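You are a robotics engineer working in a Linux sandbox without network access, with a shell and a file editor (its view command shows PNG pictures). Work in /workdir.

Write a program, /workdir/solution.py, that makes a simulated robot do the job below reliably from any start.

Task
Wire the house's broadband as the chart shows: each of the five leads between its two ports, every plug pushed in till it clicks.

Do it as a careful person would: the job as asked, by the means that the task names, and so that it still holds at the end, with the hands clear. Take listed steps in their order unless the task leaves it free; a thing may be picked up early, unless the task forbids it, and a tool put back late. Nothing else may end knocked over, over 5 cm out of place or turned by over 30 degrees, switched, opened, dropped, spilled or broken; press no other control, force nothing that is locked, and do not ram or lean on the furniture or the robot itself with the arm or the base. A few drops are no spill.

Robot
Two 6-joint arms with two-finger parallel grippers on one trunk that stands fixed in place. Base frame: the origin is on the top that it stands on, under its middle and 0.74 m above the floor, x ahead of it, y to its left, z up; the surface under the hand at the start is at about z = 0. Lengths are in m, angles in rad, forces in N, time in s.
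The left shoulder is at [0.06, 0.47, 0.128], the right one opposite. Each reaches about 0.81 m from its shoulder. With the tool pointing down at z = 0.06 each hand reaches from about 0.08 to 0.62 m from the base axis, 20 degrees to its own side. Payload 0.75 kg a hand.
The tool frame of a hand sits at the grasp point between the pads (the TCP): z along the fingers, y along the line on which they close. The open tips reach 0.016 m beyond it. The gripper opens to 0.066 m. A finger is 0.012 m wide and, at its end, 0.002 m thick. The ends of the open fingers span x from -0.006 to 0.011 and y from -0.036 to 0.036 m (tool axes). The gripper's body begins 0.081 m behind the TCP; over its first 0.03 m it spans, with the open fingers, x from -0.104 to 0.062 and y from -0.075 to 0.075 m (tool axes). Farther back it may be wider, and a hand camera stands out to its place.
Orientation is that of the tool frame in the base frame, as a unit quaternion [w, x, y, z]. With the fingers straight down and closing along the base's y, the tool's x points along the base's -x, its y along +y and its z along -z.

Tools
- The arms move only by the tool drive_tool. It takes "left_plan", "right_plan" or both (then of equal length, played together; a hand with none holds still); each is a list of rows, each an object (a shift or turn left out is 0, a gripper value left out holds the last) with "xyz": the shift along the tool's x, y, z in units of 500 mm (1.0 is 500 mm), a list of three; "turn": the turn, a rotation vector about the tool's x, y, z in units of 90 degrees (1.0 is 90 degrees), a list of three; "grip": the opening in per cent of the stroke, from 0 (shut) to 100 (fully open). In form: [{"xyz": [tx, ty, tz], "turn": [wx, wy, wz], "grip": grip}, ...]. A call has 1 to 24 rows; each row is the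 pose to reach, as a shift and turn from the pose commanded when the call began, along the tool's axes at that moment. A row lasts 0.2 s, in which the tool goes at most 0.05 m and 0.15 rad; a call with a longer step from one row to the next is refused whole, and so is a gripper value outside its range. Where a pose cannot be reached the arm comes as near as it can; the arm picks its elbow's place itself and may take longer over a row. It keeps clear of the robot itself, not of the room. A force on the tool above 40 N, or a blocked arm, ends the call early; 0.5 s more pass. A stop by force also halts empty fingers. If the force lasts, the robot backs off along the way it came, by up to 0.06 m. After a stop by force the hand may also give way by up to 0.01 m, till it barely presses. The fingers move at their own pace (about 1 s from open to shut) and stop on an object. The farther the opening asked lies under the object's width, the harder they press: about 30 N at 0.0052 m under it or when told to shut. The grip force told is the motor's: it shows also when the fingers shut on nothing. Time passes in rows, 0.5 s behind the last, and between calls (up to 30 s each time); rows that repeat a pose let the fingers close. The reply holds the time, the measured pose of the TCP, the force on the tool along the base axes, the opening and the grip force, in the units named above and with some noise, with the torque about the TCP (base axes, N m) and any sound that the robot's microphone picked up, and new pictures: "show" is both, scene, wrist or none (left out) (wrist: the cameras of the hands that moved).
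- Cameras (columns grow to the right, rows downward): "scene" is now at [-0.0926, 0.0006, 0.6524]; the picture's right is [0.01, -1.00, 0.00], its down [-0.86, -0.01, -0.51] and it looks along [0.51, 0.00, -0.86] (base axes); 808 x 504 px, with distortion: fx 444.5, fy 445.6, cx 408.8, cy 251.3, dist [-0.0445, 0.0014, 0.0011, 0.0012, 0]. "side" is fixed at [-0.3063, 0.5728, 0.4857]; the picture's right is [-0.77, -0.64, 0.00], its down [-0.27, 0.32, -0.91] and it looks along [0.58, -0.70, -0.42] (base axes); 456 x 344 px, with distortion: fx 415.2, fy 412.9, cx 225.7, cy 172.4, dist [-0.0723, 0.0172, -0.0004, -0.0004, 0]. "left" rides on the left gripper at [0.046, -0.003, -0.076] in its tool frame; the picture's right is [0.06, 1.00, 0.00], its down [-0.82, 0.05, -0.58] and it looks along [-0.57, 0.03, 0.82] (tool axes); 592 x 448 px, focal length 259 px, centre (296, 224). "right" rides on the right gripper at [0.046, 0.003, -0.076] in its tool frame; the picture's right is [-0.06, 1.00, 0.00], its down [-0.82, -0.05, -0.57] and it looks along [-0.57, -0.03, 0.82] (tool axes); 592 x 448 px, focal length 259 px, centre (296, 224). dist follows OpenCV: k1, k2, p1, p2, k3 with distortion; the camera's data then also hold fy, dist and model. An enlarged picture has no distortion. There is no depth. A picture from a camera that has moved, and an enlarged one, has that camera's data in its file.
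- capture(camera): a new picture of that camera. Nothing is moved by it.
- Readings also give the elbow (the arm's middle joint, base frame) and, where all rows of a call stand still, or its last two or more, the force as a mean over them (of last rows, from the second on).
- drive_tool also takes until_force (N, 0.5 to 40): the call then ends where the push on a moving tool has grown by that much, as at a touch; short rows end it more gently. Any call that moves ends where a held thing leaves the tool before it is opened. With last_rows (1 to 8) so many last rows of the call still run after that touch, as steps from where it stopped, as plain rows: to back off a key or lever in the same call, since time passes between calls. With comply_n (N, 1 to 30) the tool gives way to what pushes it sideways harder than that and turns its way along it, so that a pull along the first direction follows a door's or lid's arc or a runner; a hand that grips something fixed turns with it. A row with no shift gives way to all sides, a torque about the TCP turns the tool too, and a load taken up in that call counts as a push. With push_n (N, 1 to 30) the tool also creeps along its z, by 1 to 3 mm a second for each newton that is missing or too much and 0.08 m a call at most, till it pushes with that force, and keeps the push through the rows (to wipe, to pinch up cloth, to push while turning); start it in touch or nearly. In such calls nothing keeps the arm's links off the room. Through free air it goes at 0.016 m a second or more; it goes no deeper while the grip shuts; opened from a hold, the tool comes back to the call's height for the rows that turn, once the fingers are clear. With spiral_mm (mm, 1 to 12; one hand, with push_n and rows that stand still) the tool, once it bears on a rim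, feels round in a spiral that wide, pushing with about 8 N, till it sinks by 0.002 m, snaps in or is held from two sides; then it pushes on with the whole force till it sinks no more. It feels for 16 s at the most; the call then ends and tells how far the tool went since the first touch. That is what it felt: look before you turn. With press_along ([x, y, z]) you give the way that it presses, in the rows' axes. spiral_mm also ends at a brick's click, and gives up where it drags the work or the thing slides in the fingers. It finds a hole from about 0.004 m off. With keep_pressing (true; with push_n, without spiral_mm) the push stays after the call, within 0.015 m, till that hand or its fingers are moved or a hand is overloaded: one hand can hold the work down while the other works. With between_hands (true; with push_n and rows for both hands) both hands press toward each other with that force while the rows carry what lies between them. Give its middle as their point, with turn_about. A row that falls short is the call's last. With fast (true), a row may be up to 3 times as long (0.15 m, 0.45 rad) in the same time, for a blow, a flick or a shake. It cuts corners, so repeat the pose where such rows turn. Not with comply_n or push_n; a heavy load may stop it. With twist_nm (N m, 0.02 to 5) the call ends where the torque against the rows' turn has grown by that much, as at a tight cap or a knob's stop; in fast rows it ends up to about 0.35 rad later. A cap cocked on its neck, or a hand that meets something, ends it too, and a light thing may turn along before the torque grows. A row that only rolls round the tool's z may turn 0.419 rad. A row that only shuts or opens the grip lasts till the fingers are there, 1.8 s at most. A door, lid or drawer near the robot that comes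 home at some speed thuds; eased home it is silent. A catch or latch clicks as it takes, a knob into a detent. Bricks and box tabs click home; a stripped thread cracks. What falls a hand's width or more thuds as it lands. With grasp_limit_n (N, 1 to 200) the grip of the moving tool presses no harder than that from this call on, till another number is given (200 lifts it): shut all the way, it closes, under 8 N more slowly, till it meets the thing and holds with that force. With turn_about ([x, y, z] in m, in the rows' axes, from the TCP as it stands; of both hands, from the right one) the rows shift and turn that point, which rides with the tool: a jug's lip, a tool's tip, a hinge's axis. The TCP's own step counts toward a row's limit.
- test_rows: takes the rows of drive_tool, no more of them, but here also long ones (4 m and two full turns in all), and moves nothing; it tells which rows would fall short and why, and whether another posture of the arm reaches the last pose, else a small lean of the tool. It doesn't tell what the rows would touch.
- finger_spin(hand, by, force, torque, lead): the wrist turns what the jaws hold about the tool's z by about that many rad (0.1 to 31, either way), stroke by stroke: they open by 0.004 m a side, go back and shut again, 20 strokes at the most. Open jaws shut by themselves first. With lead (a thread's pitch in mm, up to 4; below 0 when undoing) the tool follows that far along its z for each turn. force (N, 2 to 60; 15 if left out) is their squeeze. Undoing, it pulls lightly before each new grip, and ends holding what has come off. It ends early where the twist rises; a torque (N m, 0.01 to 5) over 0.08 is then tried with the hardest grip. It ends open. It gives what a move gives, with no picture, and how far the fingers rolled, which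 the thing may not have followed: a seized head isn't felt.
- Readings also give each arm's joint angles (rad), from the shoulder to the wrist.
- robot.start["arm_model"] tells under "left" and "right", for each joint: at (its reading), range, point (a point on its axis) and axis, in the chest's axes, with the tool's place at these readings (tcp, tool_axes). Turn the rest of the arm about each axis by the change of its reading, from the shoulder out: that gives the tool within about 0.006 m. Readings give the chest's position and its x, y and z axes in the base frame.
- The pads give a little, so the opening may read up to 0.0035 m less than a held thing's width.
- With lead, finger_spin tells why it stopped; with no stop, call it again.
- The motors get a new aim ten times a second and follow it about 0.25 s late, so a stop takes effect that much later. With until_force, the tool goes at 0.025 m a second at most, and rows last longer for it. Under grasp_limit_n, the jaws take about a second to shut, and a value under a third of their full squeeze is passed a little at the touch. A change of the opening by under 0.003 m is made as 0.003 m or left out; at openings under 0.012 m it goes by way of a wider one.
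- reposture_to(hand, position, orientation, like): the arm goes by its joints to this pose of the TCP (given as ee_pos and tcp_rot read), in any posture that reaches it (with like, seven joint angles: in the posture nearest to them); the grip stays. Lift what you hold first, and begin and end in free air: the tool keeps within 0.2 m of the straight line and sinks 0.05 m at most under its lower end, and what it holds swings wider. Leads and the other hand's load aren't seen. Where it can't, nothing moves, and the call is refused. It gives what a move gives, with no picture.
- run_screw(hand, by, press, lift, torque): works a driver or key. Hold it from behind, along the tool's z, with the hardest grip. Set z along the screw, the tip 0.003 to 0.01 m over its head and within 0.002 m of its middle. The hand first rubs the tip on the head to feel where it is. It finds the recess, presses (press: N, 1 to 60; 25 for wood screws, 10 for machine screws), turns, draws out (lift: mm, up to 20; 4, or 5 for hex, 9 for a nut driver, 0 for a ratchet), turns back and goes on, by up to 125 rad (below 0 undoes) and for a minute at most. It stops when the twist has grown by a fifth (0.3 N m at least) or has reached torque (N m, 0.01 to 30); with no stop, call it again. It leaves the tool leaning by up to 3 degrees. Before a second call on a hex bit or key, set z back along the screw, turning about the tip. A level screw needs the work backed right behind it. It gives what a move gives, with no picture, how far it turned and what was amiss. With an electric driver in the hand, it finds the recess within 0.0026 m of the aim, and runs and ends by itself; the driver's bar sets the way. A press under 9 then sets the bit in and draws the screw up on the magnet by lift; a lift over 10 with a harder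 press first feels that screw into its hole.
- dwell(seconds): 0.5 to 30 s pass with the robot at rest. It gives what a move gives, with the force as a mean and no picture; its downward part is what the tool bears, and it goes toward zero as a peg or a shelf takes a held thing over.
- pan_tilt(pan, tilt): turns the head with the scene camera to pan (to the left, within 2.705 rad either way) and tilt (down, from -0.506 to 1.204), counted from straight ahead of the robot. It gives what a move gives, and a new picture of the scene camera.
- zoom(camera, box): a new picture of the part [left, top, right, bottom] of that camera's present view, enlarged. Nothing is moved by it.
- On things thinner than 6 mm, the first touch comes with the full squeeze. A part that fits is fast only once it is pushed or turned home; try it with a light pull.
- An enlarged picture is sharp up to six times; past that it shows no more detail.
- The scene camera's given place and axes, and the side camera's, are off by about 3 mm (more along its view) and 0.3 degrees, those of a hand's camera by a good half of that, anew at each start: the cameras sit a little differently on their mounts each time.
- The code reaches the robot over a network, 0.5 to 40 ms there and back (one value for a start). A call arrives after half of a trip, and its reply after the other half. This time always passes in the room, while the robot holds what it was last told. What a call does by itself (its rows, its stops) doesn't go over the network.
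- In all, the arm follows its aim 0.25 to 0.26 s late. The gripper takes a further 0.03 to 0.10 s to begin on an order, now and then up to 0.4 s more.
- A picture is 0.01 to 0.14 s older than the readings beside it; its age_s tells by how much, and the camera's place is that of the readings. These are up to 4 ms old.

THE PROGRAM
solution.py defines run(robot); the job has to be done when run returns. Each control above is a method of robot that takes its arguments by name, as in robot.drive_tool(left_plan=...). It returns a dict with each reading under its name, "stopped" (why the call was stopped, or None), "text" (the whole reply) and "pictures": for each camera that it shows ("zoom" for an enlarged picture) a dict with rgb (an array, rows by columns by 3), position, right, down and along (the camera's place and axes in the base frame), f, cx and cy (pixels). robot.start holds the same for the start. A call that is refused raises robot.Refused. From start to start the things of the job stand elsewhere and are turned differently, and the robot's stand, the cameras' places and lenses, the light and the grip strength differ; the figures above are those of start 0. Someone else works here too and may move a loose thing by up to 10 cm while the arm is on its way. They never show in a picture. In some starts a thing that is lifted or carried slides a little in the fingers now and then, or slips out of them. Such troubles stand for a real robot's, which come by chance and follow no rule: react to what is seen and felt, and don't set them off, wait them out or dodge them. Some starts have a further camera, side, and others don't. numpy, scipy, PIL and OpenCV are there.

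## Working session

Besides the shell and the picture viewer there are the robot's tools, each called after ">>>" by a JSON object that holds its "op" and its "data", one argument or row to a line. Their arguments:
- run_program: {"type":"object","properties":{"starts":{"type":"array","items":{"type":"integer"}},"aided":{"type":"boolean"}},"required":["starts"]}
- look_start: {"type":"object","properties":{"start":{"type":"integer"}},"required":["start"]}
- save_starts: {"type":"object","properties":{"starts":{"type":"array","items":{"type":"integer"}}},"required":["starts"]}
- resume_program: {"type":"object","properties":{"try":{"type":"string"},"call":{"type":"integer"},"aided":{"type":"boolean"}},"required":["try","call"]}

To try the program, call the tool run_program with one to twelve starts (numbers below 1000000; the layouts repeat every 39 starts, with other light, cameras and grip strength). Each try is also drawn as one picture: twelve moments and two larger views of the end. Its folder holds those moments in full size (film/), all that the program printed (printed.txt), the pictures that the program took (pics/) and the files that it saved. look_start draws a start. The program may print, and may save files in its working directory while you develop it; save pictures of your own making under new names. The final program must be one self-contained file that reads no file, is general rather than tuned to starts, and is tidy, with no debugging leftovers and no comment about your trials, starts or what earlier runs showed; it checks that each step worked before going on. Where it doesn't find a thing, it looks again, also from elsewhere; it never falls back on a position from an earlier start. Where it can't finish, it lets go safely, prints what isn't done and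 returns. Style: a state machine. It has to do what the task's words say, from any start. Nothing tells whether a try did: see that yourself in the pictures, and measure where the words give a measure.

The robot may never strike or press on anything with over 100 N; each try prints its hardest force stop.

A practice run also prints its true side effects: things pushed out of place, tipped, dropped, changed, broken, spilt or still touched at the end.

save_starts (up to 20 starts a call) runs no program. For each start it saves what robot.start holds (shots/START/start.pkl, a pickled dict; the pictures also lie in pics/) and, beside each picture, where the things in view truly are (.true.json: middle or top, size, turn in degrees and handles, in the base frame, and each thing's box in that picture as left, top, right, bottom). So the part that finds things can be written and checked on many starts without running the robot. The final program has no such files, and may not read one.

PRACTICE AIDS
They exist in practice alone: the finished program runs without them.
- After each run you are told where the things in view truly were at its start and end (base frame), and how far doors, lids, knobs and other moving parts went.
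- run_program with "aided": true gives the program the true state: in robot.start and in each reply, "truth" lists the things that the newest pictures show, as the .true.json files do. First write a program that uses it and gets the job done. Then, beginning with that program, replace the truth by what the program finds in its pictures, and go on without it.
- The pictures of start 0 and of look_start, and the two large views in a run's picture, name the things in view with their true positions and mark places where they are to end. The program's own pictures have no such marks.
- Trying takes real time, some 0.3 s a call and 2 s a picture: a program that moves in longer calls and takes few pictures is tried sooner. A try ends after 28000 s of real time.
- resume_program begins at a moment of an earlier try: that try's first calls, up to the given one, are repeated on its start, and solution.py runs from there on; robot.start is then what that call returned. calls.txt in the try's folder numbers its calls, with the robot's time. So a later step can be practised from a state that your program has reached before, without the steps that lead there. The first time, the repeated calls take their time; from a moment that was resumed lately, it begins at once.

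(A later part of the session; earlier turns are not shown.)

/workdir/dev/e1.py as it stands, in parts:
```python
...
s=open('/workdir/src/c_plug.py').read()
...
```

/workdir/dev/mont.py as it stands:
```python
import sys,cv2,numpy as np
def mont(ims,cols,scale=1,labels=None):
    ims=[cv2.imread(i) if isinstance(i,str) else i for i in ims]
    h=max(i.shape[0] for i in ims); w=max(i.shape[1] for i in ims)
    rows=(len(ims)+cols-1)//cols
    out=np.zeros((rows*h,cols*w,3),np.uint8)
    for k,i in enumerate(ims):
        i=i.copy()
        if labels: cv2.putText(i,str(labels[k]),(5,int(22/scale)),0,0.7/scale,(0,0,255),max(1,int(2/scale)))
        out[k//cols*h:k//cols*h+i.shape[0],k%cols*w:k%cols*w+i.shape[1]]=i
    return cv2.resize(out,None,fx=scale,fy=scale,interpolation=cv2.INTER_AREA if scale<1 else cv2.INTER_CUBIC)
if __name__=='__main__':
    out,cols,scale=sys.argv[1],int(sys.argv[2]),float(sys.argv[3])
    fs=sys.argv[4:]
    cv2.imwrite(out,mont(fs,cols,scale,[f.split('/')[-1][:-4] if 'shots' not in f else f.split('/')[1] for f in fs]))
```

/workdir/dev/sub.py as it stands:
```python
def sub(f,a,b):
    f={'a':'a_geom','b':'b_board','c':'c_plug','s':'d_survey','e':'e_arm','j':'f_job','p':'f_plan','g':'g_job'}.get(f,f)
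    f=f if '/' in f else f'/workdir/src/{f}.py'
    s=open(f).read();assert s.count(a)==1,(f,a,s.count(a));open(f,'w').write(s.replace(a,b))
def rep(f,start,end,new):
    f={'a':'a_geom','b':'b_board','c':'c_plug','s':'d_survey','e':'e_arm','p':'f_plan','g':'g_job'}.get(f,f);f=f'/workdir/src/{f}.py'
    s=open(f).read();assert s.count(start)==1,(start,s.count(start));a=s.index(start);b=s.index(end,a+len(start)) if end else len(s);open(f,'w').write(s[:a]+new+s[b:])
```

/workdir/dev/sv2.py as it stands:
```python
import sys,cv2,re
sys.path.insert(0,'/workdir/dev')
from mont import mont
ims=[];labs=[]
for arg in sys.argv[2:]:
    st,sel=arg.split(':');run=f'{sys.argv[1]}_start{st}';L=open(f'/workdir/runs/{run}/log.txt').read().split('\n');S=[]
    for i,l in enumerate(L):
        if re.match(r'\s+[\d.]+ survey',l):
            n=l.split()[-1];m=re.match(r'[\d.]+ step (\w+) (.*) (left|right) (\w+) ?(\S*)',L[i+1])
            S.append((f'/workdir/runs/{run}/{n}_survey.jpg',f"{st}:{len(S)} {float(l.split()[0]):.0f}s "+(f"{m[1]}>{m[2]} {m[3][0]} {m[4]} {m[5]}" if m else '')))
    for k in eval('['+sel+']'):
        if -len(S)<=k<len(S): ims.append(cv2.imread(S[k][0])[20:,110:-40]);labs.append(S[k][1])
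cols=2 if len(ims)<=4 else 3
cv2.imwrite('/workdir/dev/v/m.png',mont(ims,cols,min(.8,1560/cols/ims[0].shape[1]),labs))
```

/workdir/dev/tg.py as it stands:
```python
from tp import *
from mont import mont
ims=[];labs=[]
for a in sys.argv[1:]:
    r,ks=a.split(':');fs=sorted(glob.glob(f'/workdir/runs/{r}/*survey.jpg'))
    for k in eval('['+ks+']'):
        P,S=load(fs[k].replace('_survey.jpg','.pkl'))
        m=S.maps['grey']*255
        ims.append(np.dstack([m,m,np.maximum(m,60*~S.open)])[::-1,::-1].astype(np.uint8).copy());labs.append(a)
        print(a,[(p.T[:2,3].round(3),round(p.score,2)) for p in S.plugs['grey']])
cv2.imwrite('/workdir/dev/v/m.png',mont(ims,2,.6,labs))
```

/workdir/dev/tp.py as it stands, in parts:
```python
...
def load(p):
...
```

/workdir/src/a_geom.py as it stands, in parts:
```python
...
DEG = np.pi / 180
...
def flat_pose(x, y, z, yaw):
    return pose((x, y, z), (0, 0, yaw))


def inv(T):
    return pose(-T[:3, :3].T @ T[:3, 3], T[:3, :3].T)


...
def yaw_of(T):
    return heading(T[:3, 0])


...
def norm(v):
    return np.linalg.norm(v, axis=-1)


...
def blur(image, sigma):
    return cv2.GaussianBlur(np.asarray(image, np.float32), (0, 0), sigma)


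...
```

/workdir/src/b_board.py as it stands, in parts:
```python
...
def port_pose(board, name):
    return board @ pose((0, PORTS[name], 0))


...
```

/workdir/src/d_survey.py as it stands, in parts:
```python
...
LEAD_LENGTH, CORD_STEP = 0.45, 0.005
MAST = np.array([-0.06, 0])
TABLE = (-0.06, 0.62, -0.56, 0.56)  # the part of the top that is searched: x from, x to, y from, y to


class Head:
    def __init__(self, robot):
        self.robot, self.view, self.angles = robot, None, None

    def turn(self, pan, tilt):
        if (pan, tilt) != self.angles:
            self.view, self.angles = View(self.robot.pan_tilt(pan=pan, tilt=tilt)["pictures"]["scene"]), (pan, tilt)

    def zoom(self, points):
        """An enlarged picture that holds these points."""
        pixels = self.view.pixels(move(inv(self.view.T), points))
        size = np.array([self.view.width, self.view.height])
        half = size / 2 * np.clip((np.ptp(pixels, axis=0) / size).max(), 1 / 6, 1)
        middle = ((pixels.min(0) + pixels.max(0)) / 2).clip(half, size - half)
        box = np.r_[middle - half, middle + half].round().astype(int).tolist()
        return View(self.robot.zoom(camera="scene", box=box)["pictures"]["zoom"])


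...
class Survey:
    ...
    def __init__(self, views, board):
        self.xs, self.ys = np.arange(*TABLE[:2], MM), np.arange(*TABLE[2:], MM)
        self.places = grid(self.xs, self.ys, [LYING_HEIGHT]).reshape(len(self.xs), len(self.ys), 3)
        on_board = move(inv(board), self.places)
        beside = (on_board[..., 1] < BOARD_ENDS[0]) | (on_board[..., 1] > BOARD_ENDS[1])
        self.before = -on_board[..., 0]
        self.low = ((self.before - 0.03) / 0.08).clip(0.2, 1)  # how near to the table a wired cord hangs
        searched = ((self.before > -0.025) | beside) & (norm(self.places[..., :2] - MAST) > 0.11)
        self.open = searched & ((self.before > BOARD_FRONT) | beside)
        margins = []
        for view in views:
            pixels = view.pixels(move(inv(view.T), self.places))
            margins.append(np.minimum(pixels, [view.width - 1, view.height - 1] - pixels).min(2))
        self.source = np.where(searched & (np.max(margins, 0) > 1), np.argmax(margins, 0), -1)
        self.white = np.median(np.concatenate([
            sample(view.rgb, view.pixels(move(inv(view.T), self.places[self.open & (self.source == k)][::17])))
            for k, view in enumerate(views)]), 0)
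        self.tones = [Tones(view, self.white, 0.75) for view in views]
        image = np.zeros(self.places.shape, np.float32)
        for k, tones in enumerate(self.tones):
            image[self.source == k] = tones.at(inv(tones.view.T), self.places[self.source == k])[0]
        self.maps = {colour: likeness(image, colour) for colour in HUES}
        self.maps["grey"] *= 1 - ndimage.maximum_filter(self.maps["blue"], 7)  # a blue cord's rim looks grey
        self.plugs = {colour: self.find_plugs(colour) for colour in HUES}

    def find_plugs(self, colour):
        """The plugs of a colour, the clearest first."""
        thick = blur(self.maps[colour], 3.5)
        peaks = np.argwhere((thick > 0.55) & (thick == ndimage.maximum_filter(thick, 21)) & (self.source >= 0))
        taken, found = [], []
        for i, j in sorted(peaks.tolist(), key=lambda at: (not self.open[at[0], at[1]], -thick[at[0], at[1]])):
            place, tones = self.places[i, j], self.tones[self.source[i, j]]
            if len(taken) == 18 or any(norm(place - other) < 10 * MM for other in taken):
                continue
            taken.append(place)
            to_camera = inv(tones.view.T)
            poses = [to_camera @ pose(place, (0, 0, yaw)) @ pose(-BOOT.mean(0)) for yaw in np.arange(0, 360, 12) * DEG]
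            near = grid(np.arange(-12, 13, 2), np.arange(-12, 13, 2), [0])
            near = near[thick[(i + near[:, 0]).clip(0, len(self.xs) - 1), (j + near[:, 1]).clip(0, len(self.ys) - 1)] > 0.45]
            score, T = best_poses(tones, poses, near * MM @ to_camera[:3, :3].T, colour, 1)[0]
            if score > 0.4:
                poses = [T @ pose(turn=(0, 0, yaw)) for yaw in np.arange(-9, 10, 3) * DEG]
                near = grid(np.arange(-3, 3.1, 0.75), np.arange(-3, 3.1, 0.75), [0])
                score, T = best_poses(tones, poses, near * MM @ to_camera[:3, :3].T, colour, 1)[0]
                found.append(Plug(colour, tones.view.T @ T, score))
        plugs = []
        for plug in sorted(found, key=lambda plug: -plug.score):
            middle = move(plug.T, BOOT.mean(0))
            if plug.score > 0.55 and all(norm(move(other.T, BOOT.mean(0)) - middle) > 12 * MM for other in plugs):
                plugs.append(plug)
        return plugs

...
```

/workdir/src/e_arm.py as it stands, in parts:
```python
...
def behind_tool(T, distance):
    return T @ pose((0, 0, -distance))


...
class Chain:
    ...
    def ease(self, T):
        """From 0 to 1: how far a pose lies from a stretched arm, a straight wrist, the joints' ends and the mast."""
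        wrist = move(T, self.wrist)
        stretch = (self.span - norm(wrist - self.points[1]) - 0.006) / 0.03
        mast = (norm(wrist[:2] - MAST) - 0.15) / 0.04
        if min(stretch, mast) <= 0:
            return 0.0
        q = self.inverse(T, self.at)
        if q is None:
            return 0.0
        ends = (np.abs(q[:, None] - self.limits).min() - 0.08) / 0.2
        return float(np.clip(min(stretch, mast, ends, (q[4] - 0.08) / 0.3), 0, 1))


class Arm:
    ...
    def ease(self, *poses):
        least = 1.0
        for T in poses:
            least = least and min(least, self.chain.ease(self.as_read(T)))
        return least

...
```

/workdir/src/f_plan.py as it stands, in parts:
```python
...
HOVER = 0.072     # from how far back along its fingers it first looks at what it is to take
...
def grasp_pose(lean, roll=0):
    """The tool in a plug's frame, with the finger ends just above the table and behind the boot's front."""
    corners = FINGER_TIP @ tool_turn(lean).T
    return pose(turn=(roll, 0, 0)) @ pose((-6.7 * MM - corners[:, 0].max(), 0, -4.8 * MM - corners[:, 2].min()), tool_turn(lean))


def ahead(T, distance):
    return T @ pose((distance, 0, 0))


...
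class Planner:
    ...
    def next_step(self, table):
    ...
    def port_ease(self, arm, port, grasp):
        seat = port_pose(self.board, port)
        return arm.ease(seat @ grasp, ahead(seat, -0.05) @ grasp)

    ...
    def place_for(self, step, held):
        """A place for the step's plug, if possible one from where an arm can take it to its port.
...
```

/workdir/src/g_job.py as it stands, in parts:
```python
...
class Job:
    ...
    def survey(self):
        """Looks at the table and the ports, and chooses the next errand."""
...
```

View /workdir/dev/v/m.png

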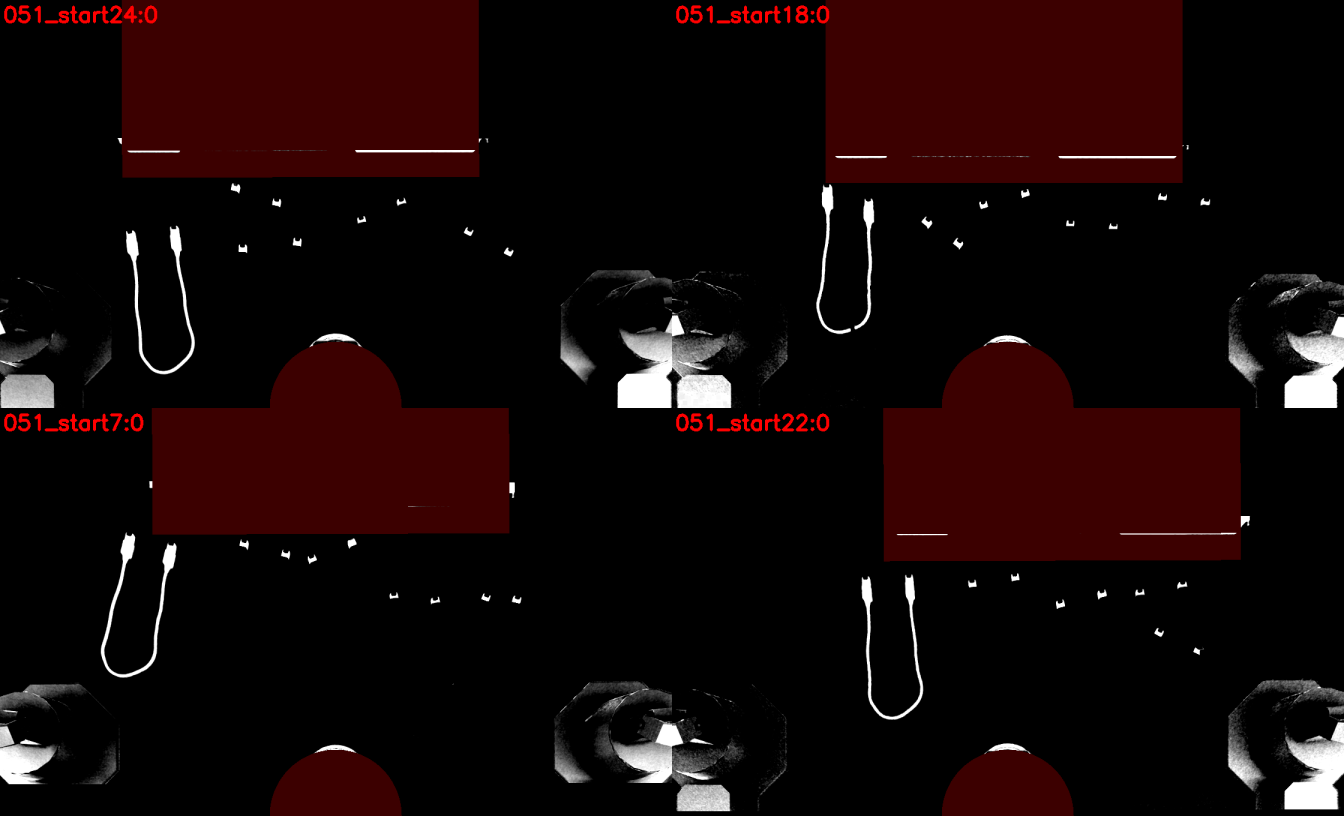

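```bash
cd /workdir/dev && python3 - <<'E'
from sub import *
sub('s','''MAST = np.array([-0.06, 0])
''','''FEET = np.array([[-0.06, 0], [0.06, 0.47], [0.06, -0.47]])  # where the head's mast and the two arms stand
FOOT_RADIUS = 0.125
''')
sub('s','''class Head:
''','''def from_robot(points):
    """How far places on the table lie from the robot's feet, or from the strips behind them."""
    return norm(np.maximum(points[..., None, :2] - FEET, [0, -np.inf])).min(-1) - FOOT_RADIUS


class Head:
''')
sub('s','(norm(self.places[..., :2] - MAST) > 0.11)','(from_robot(self.places) > 0)')
sub('e','norm(wrist[:2] - MAST)','norm(wrist[:2] - FEET[0])')
sub('s','''        peaks = np.argwhere((thick > 0.55) & (thick == ndimage.maximum_filter(thick, 21)) & (self.source >= 0))
''','''        thick *= blur(thick, 12) < 0.7
        peaks = np.argwhere((thick > 0.55) & (thick == ndimage.maximum_filter(thick, 21)) & (self.source >= 0))
''')
E
python3 tg.py 051_start24:0 051_start18:0,12; cd ..; python3 dev/sv2.py 051 21:1,2,3,4,5,6,7,8,9
```

```text
051_start24:0 [(array([0.22, 0.34]), 0.94), (array([0.23, 0.27]), 0.94)]
051_start18:0,12 [(array([0.27, 0.23]), 0.96), (array([0.3, 0.3]), 0.95)]
051_start18:0,12 [(array([0.21, 0.19]), 0.96), (array([0.25, 0.19]), 0.95)]
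```

View /workdir/dev/v/m.png

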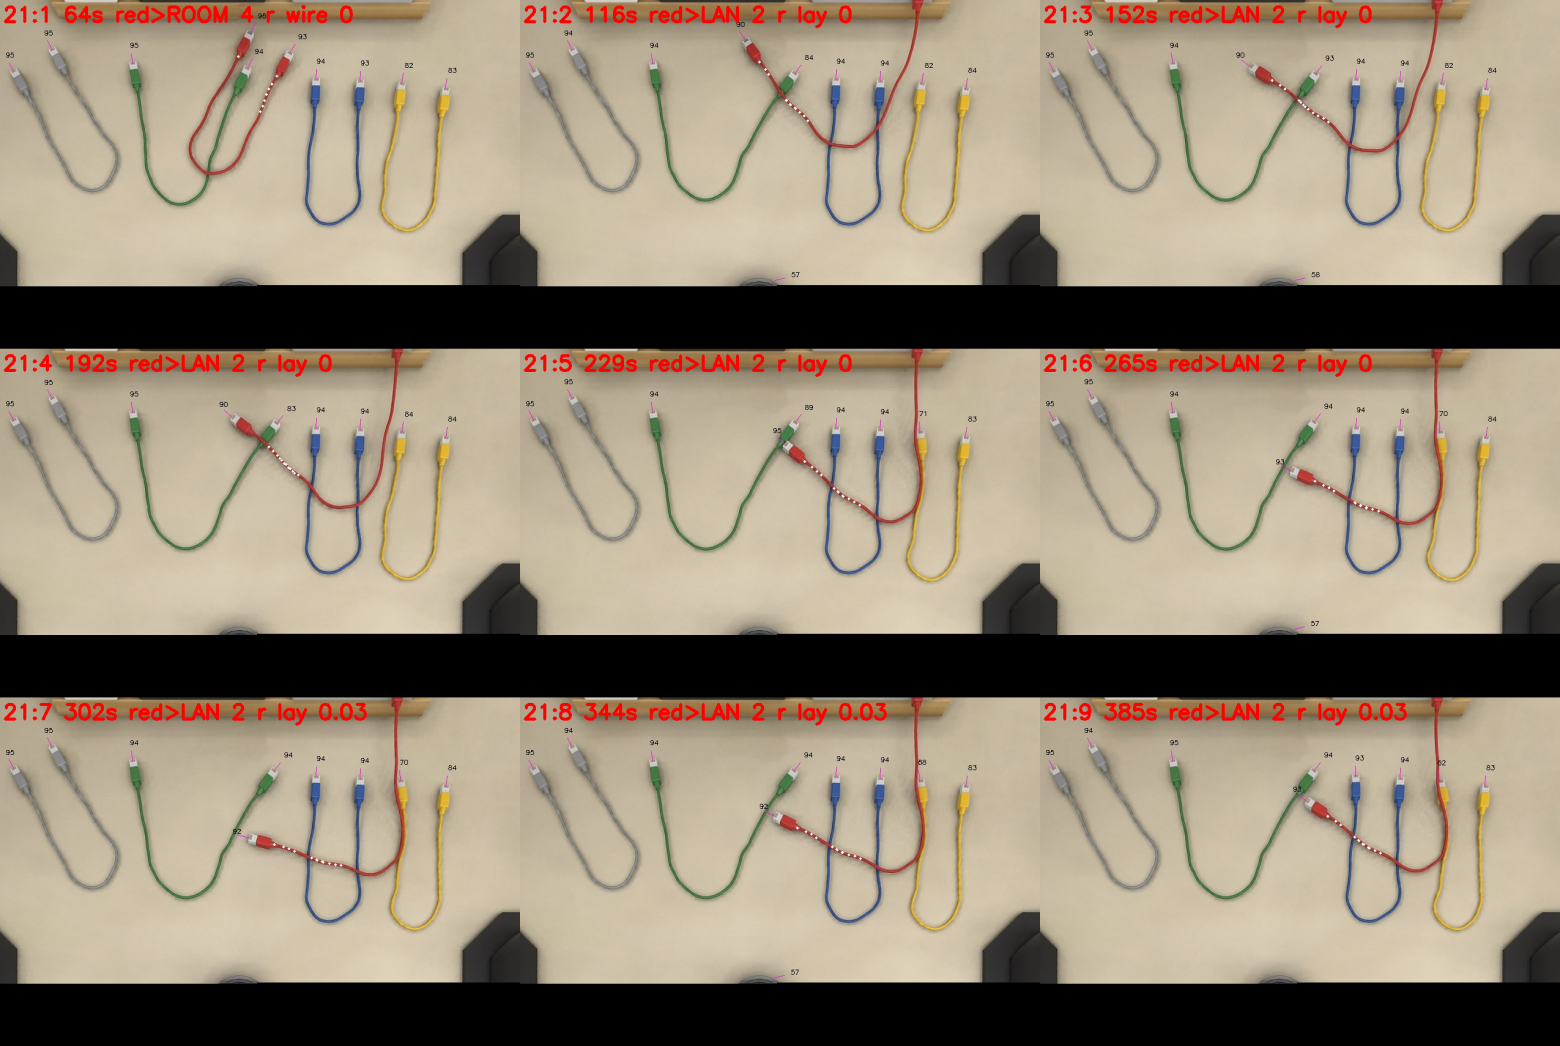

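```bash
cd /workdir/dev && cat > tq.py <<'E'
from tp import *
for a in sys.argv[1:]:
    r,ks=a.split(':');fs=sorted(glob.glob(f'/workdir/runs/{r}/*survey.jpg'))
    for k in eval('['+ks+']'):
        P,S=load(fs[k].replace('_survey.jpg','.pkl'));s=P.next_step(S)
        c,T=P.place_for(s,inv(s.grasp));T=ahead(T@inv(s.grasp),s.behind)
        print(k,s.end.colour,s.errand,s.behind,'now',s.end.plug is not None and (s.end.plug[:2,3].round(3),round(yaw_of(s.end.plug)/DEG)),'to',T[:2,3].round(3),round(yaw_of(T)/DEG),'cost %.1f'%c)
print('port',port_pose(P.board,s.end.port)[:3,3],[[round(P.port_ease(a,s.end.port,grasp_pose(l*DEG)),2) for l in (10,20,30,40,50)] for a in P.arms])
a=P.arms[0]
for lean in (10,20,30,40):
  print('lean',lean)
  for yaw in (0,20,40,60):
    row=[]
    for x in (.25,.3,.35,.4,.43):
        ys=[y for y in np.arange(-.2,.3,.01) if a.ease(flat_pose(x,y,.006,yaw*DEG)@grasp_pose(lean*DEG),behind_tool(flat_pose(x,y,.006,yaw*DEG)@grasp_pose(lean*DEG),HOVER))>.3]
        row.append(round(min(ys),2) if ys else None)
    print('  ',yaw,row)
E
python3 tq.py 051_start21:2,3,4,5,6
```

```text
2 red lay 0 now (array([0.43, 0.01]), 33) to [0.39 0.04] 31 cost 12.3
3 red lay 0 now (array([0.39, 0.04]), 57) to [ 0.39 -0.01] 25 cost 12.4
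4 red lay 0 now (array([ 0.39, -0.  ]), 51) to [ 0.33 -0.07] 32 cost 12.7
5 red lay 0 now (array([ 0.34, -0.05]), 48) to [ 0.3  -0.04] 41 cost 12.4
6 red lay 0 now (array([ 0.3 , -0.03]), 66) to [ 0.27 -0.04] 47 cost 12.4
port [0.48 0.05 0.05] [[0.53, 1.0, 1.0, 1.0, 1.0], [0.0, 0.0, 0.0, 0.17, 0.67]]
lean 10
   0 [np.float64(-0.08), np.float64(-0.06), np.float64(-0.04), np.float64(-0.01), np.float64(0.0)]
   20 [np.float64(-0.06), np.float64(-0.04), np.float64(-0.02), np.float64(0.01), np.float64(0.03)]
   40 [np.float64(-0.04), np.float64(-0.02), np.float64(0.0), np.float64(0.03), np.float64(0.05)]
   60 [np.float64(-0.02), np.float64(0.0), np.float64(0.02), np.float64(0.06), np.float64(0.08)]
lean 20
   0 [np.float64(-0.09), np.float64(-0.08), np.float64(-0.06), np.float64(-0.04), np.float64(-0.03)]
   20 [np.float64(-0.05), np.float64(-0.04), np.float64(-0.03), np.float64(0.0), np.float64(0.01)]
   40 [np.float64(-0.02), np.float64(0.0), np.float64(0.01), np.float64(0.04), np.float64(0.06)]
   60 [np.float64(0.01), np.float64(0.03), np.float64(0.05), np.float64(0.08), np.float64(0.1)]
lean 30
   0 [np.float64(-0.1), np.float64(-0.09), np.float64(-0.08), np.float64(-0.06), np.float64(-0.05)]
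   20 [np.float64(-0.05), np.float64(-0.04), np.float64(-0.03), np.float64(-0.01), np.float64(0.0)]
   40 [np.float64(0.0), np.float64(0.01), np.float64(0.02), np.float64(0.04), np.float64(0.06)]
   60 [np.float64(0.04), np.float64(0.05), np.float64(0.07), np.float64(0.1), np.float64(0.12)]
lean 40
   0 [np.float64(-0.11), np.float64(-0.11), np.float64(-0.09), np.float64(-0.08), np.float64(-0.07)]
   20 [np.float64(-0.04), np.float64(-0.04), np.float64(-0.03), np.float64(-0.02), np.float64(-0.01)]
   40 [np.float64(0.02), np.float64(0.02), np.float64(0.04), np.float64(0.05), np.float64(0.06)]
   60 [np.float64(0.07), np.float64(0.08), np.float64(0.09), np.float64(0.12), np.float64(0.13)]
```

```bash
cd /workdir && python3 dev/sv2.py 051 22:0,1,2,3,4,5,6,7,9 && awk '$1+0>=58 && $1+0<=90' runs/051_start22/log.txt | cut -c1-220 | head -30
```

```text
      58.8 go r moved [-1283 -342 76 521 328 -1508] err [0 -4 2 -0 -2 -1] lead [-3 4 -18 3 5 -2] tcp [-0 -0 0] q [ 0.06 -0.6   2.16  0.01  1.61  0.09]
58.8 state survey 
   58.8 survey yell>LAN 4 draw165 13.2 | yell>LAN 4 draw175 13.2 | yell>LAN 4 draw185 13.3 | yell>LAN 4 draw195 13.5 | yell>LAN 4 draw155 13.5 | yell>LAN 4 draw205 13.6 | yell>LAN 4 draw215 13.7 | yell>LAN 4 draw85 13.7 
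58.8 step yellow LAN 4 right drawhook 0.165 
58.8 state hover 
      67.8 go r moved [2236 644 8 -446 -372 2291] err [-3 -4 7 -1 -7 -1] lead [3 2 -5 -4 5 3] tcp [1 -0 -1] q [ 2.29  0.04  2.16 -0.44  1.24  2.38]
   67.8 cord 0.768 [-9.1 -9.1 8.8 0.0 -0.0 5.0] s009
67.8 state descend 
      69.0 go r moved [63 -54 31 -4 22 -29] err [-2 -3 4 -1 5 -1] lead [5 -17 -2 -4 0 -2] tcp [2 -1 0] q [ 2.36 -0.01  2.2  -0.44  1.26  2.35]
      71.0 go r moved [-71 73 102 -62 -182 35] err [2 0 2 -4 1 5] lead [-5 -2 0 -2 -3 -2] tcp [1 -1 -0] q [ 2.29  0.06  2.3  -0.5   1.08  2.38]
   72.1 cord 0.733 [0.4 1.0 -0.3 -0.0 0.0 -0.0] s010
      73.7 go r moved [-7 25 10 -12 -31 13] err [1 -1 1 1 4 -1] lead [-3 -1 2 -7 -6 4] tcp [0 -1 0] q [ 2.27  0.08  2.31 -0.52  1.04  2.39]
   73.7 down [0.3 -1.0 0.3 0.0 0.0 0.0] [-1.   0.   2.4] 
      75.4 go r moved [-10 19 16 -24 -37 11] err [14 -12 -5 4 20 -5] lead [-17 10 8 -9 -22 7] tcp [-3 -1 5] q [ 2.26  0.1   2.33 -0.54  1.01  2.4 ]
   77.0 stopped stopped in row 5 (right hand): the force on the tool passed its limit at 44 N (the readings are from after the stop); the commanded pose is now the measured one 
77.0 trouble descend the right arm stopped in row 5 (right hand): the force on the tool passed its limit at 44 N (the readings are from after the stop) 
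77.0 state recover 
      80.7 go r moved [71 -74 -84 72 165 -40] err [-1 2 -3 4 3 -1] lead [3 -22 -10 -3 2 -1] tcp [-0 -0 -0] q [ 2.34  0.02  2.25 -0.48  1.17  2.36]
80.7 state let_go 
81.4 state withdraw 
      86.4 go r moved [-852 -482 -10 -23 45 -964] err [1 -1 -6 4 3 -3] lead [-3 -12 -10 -4 -7 0] tcp [-1 1 2] q [ 1.49 -0.46  2.24 -0.5   1.22  1.39]
      89.0 go r moved [-1430 -143 -81 509 398 -1302] err [1 -2 3 2 -2 -0] lead [-3 3 -19 1 5 -2] tcp [-0 0 -0] q [ 0.06 -0.6   2.16  0.01  1.61  0.09]
89.0 state survey 
   89.0 survey yell>LAN 4 draw185 13.8 | yell>LAN 4 draw195 13.9 | yell>LAN 4 draw205 14.1 | yell>LAN 4 draw215 14.2 | yell>LAN 4 draw85 14.2 | yell>LAN 4 draw225 14.2 | yell>LAN 4 draw75 16.4 | yell>LAN 4 draw95 17.2 | 
89.0 step yellow LAN 4 right drawhook 0.185 
89.0 state hover 
```

View /workdir/dev/v/m.png

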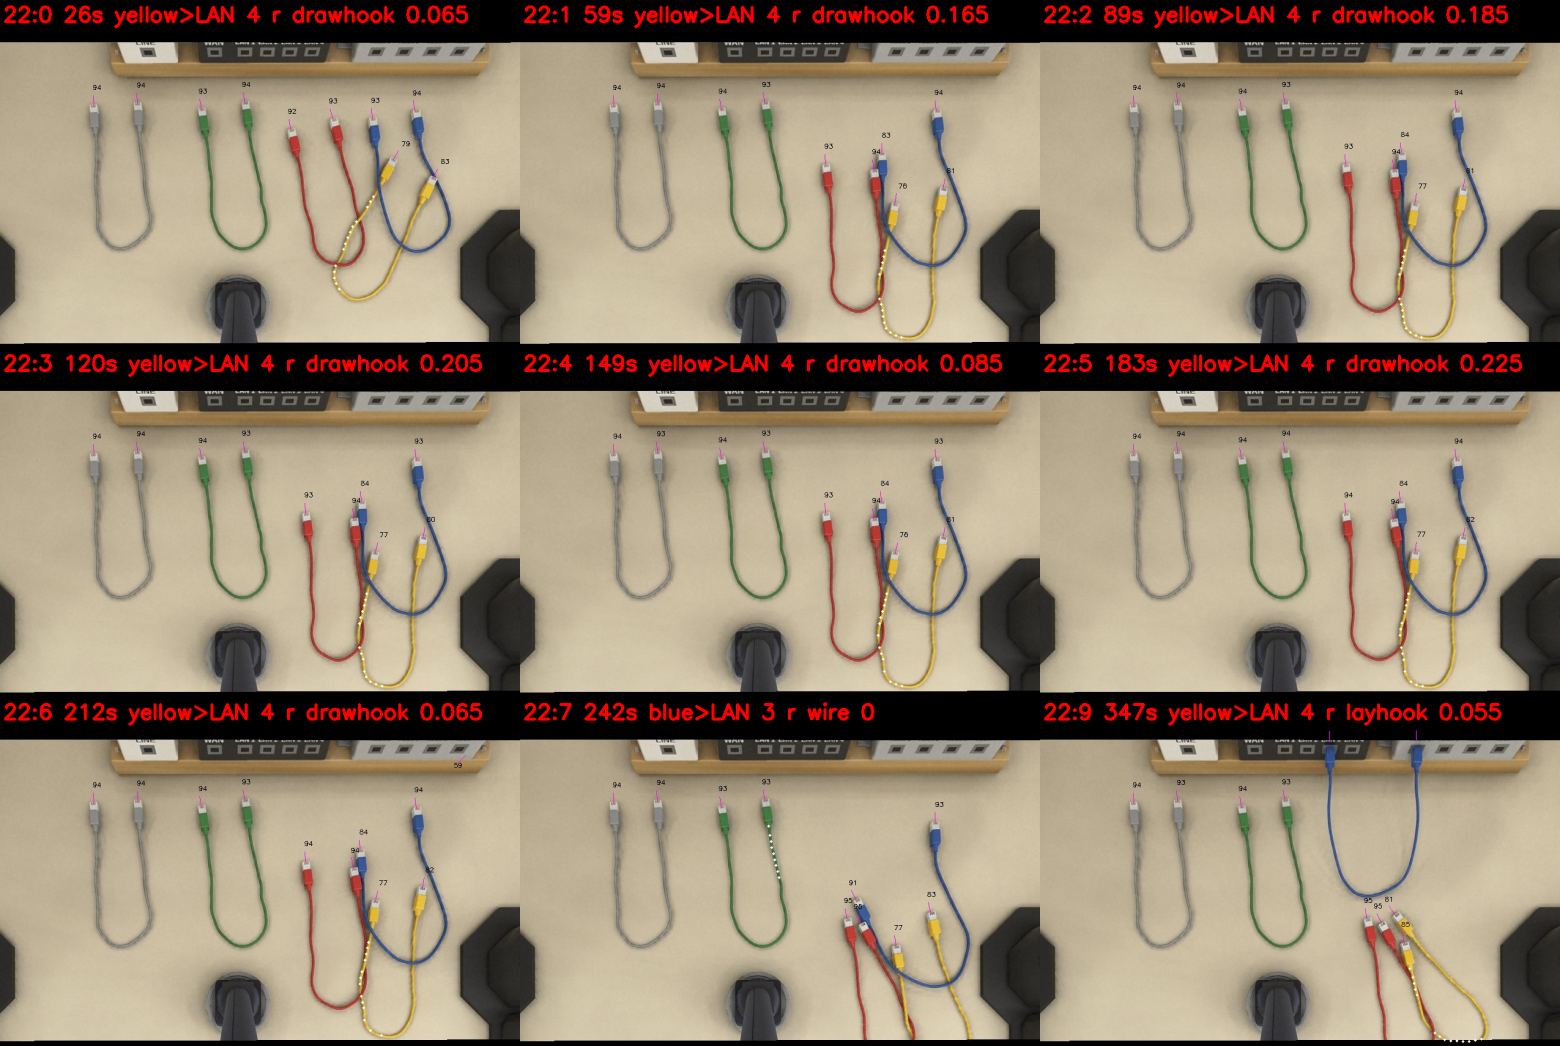

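```bash
cd /workdir && python3 dev/sv2.py 051 24:1,5,6,7,8,9,10,11,12,13,14,15 && cp dev/v/m.png dev/v/m2.png && python3 dev/sv2.py 051 26:1,3,4,5,6,8,9,10,12
```

```text
(no output)
```

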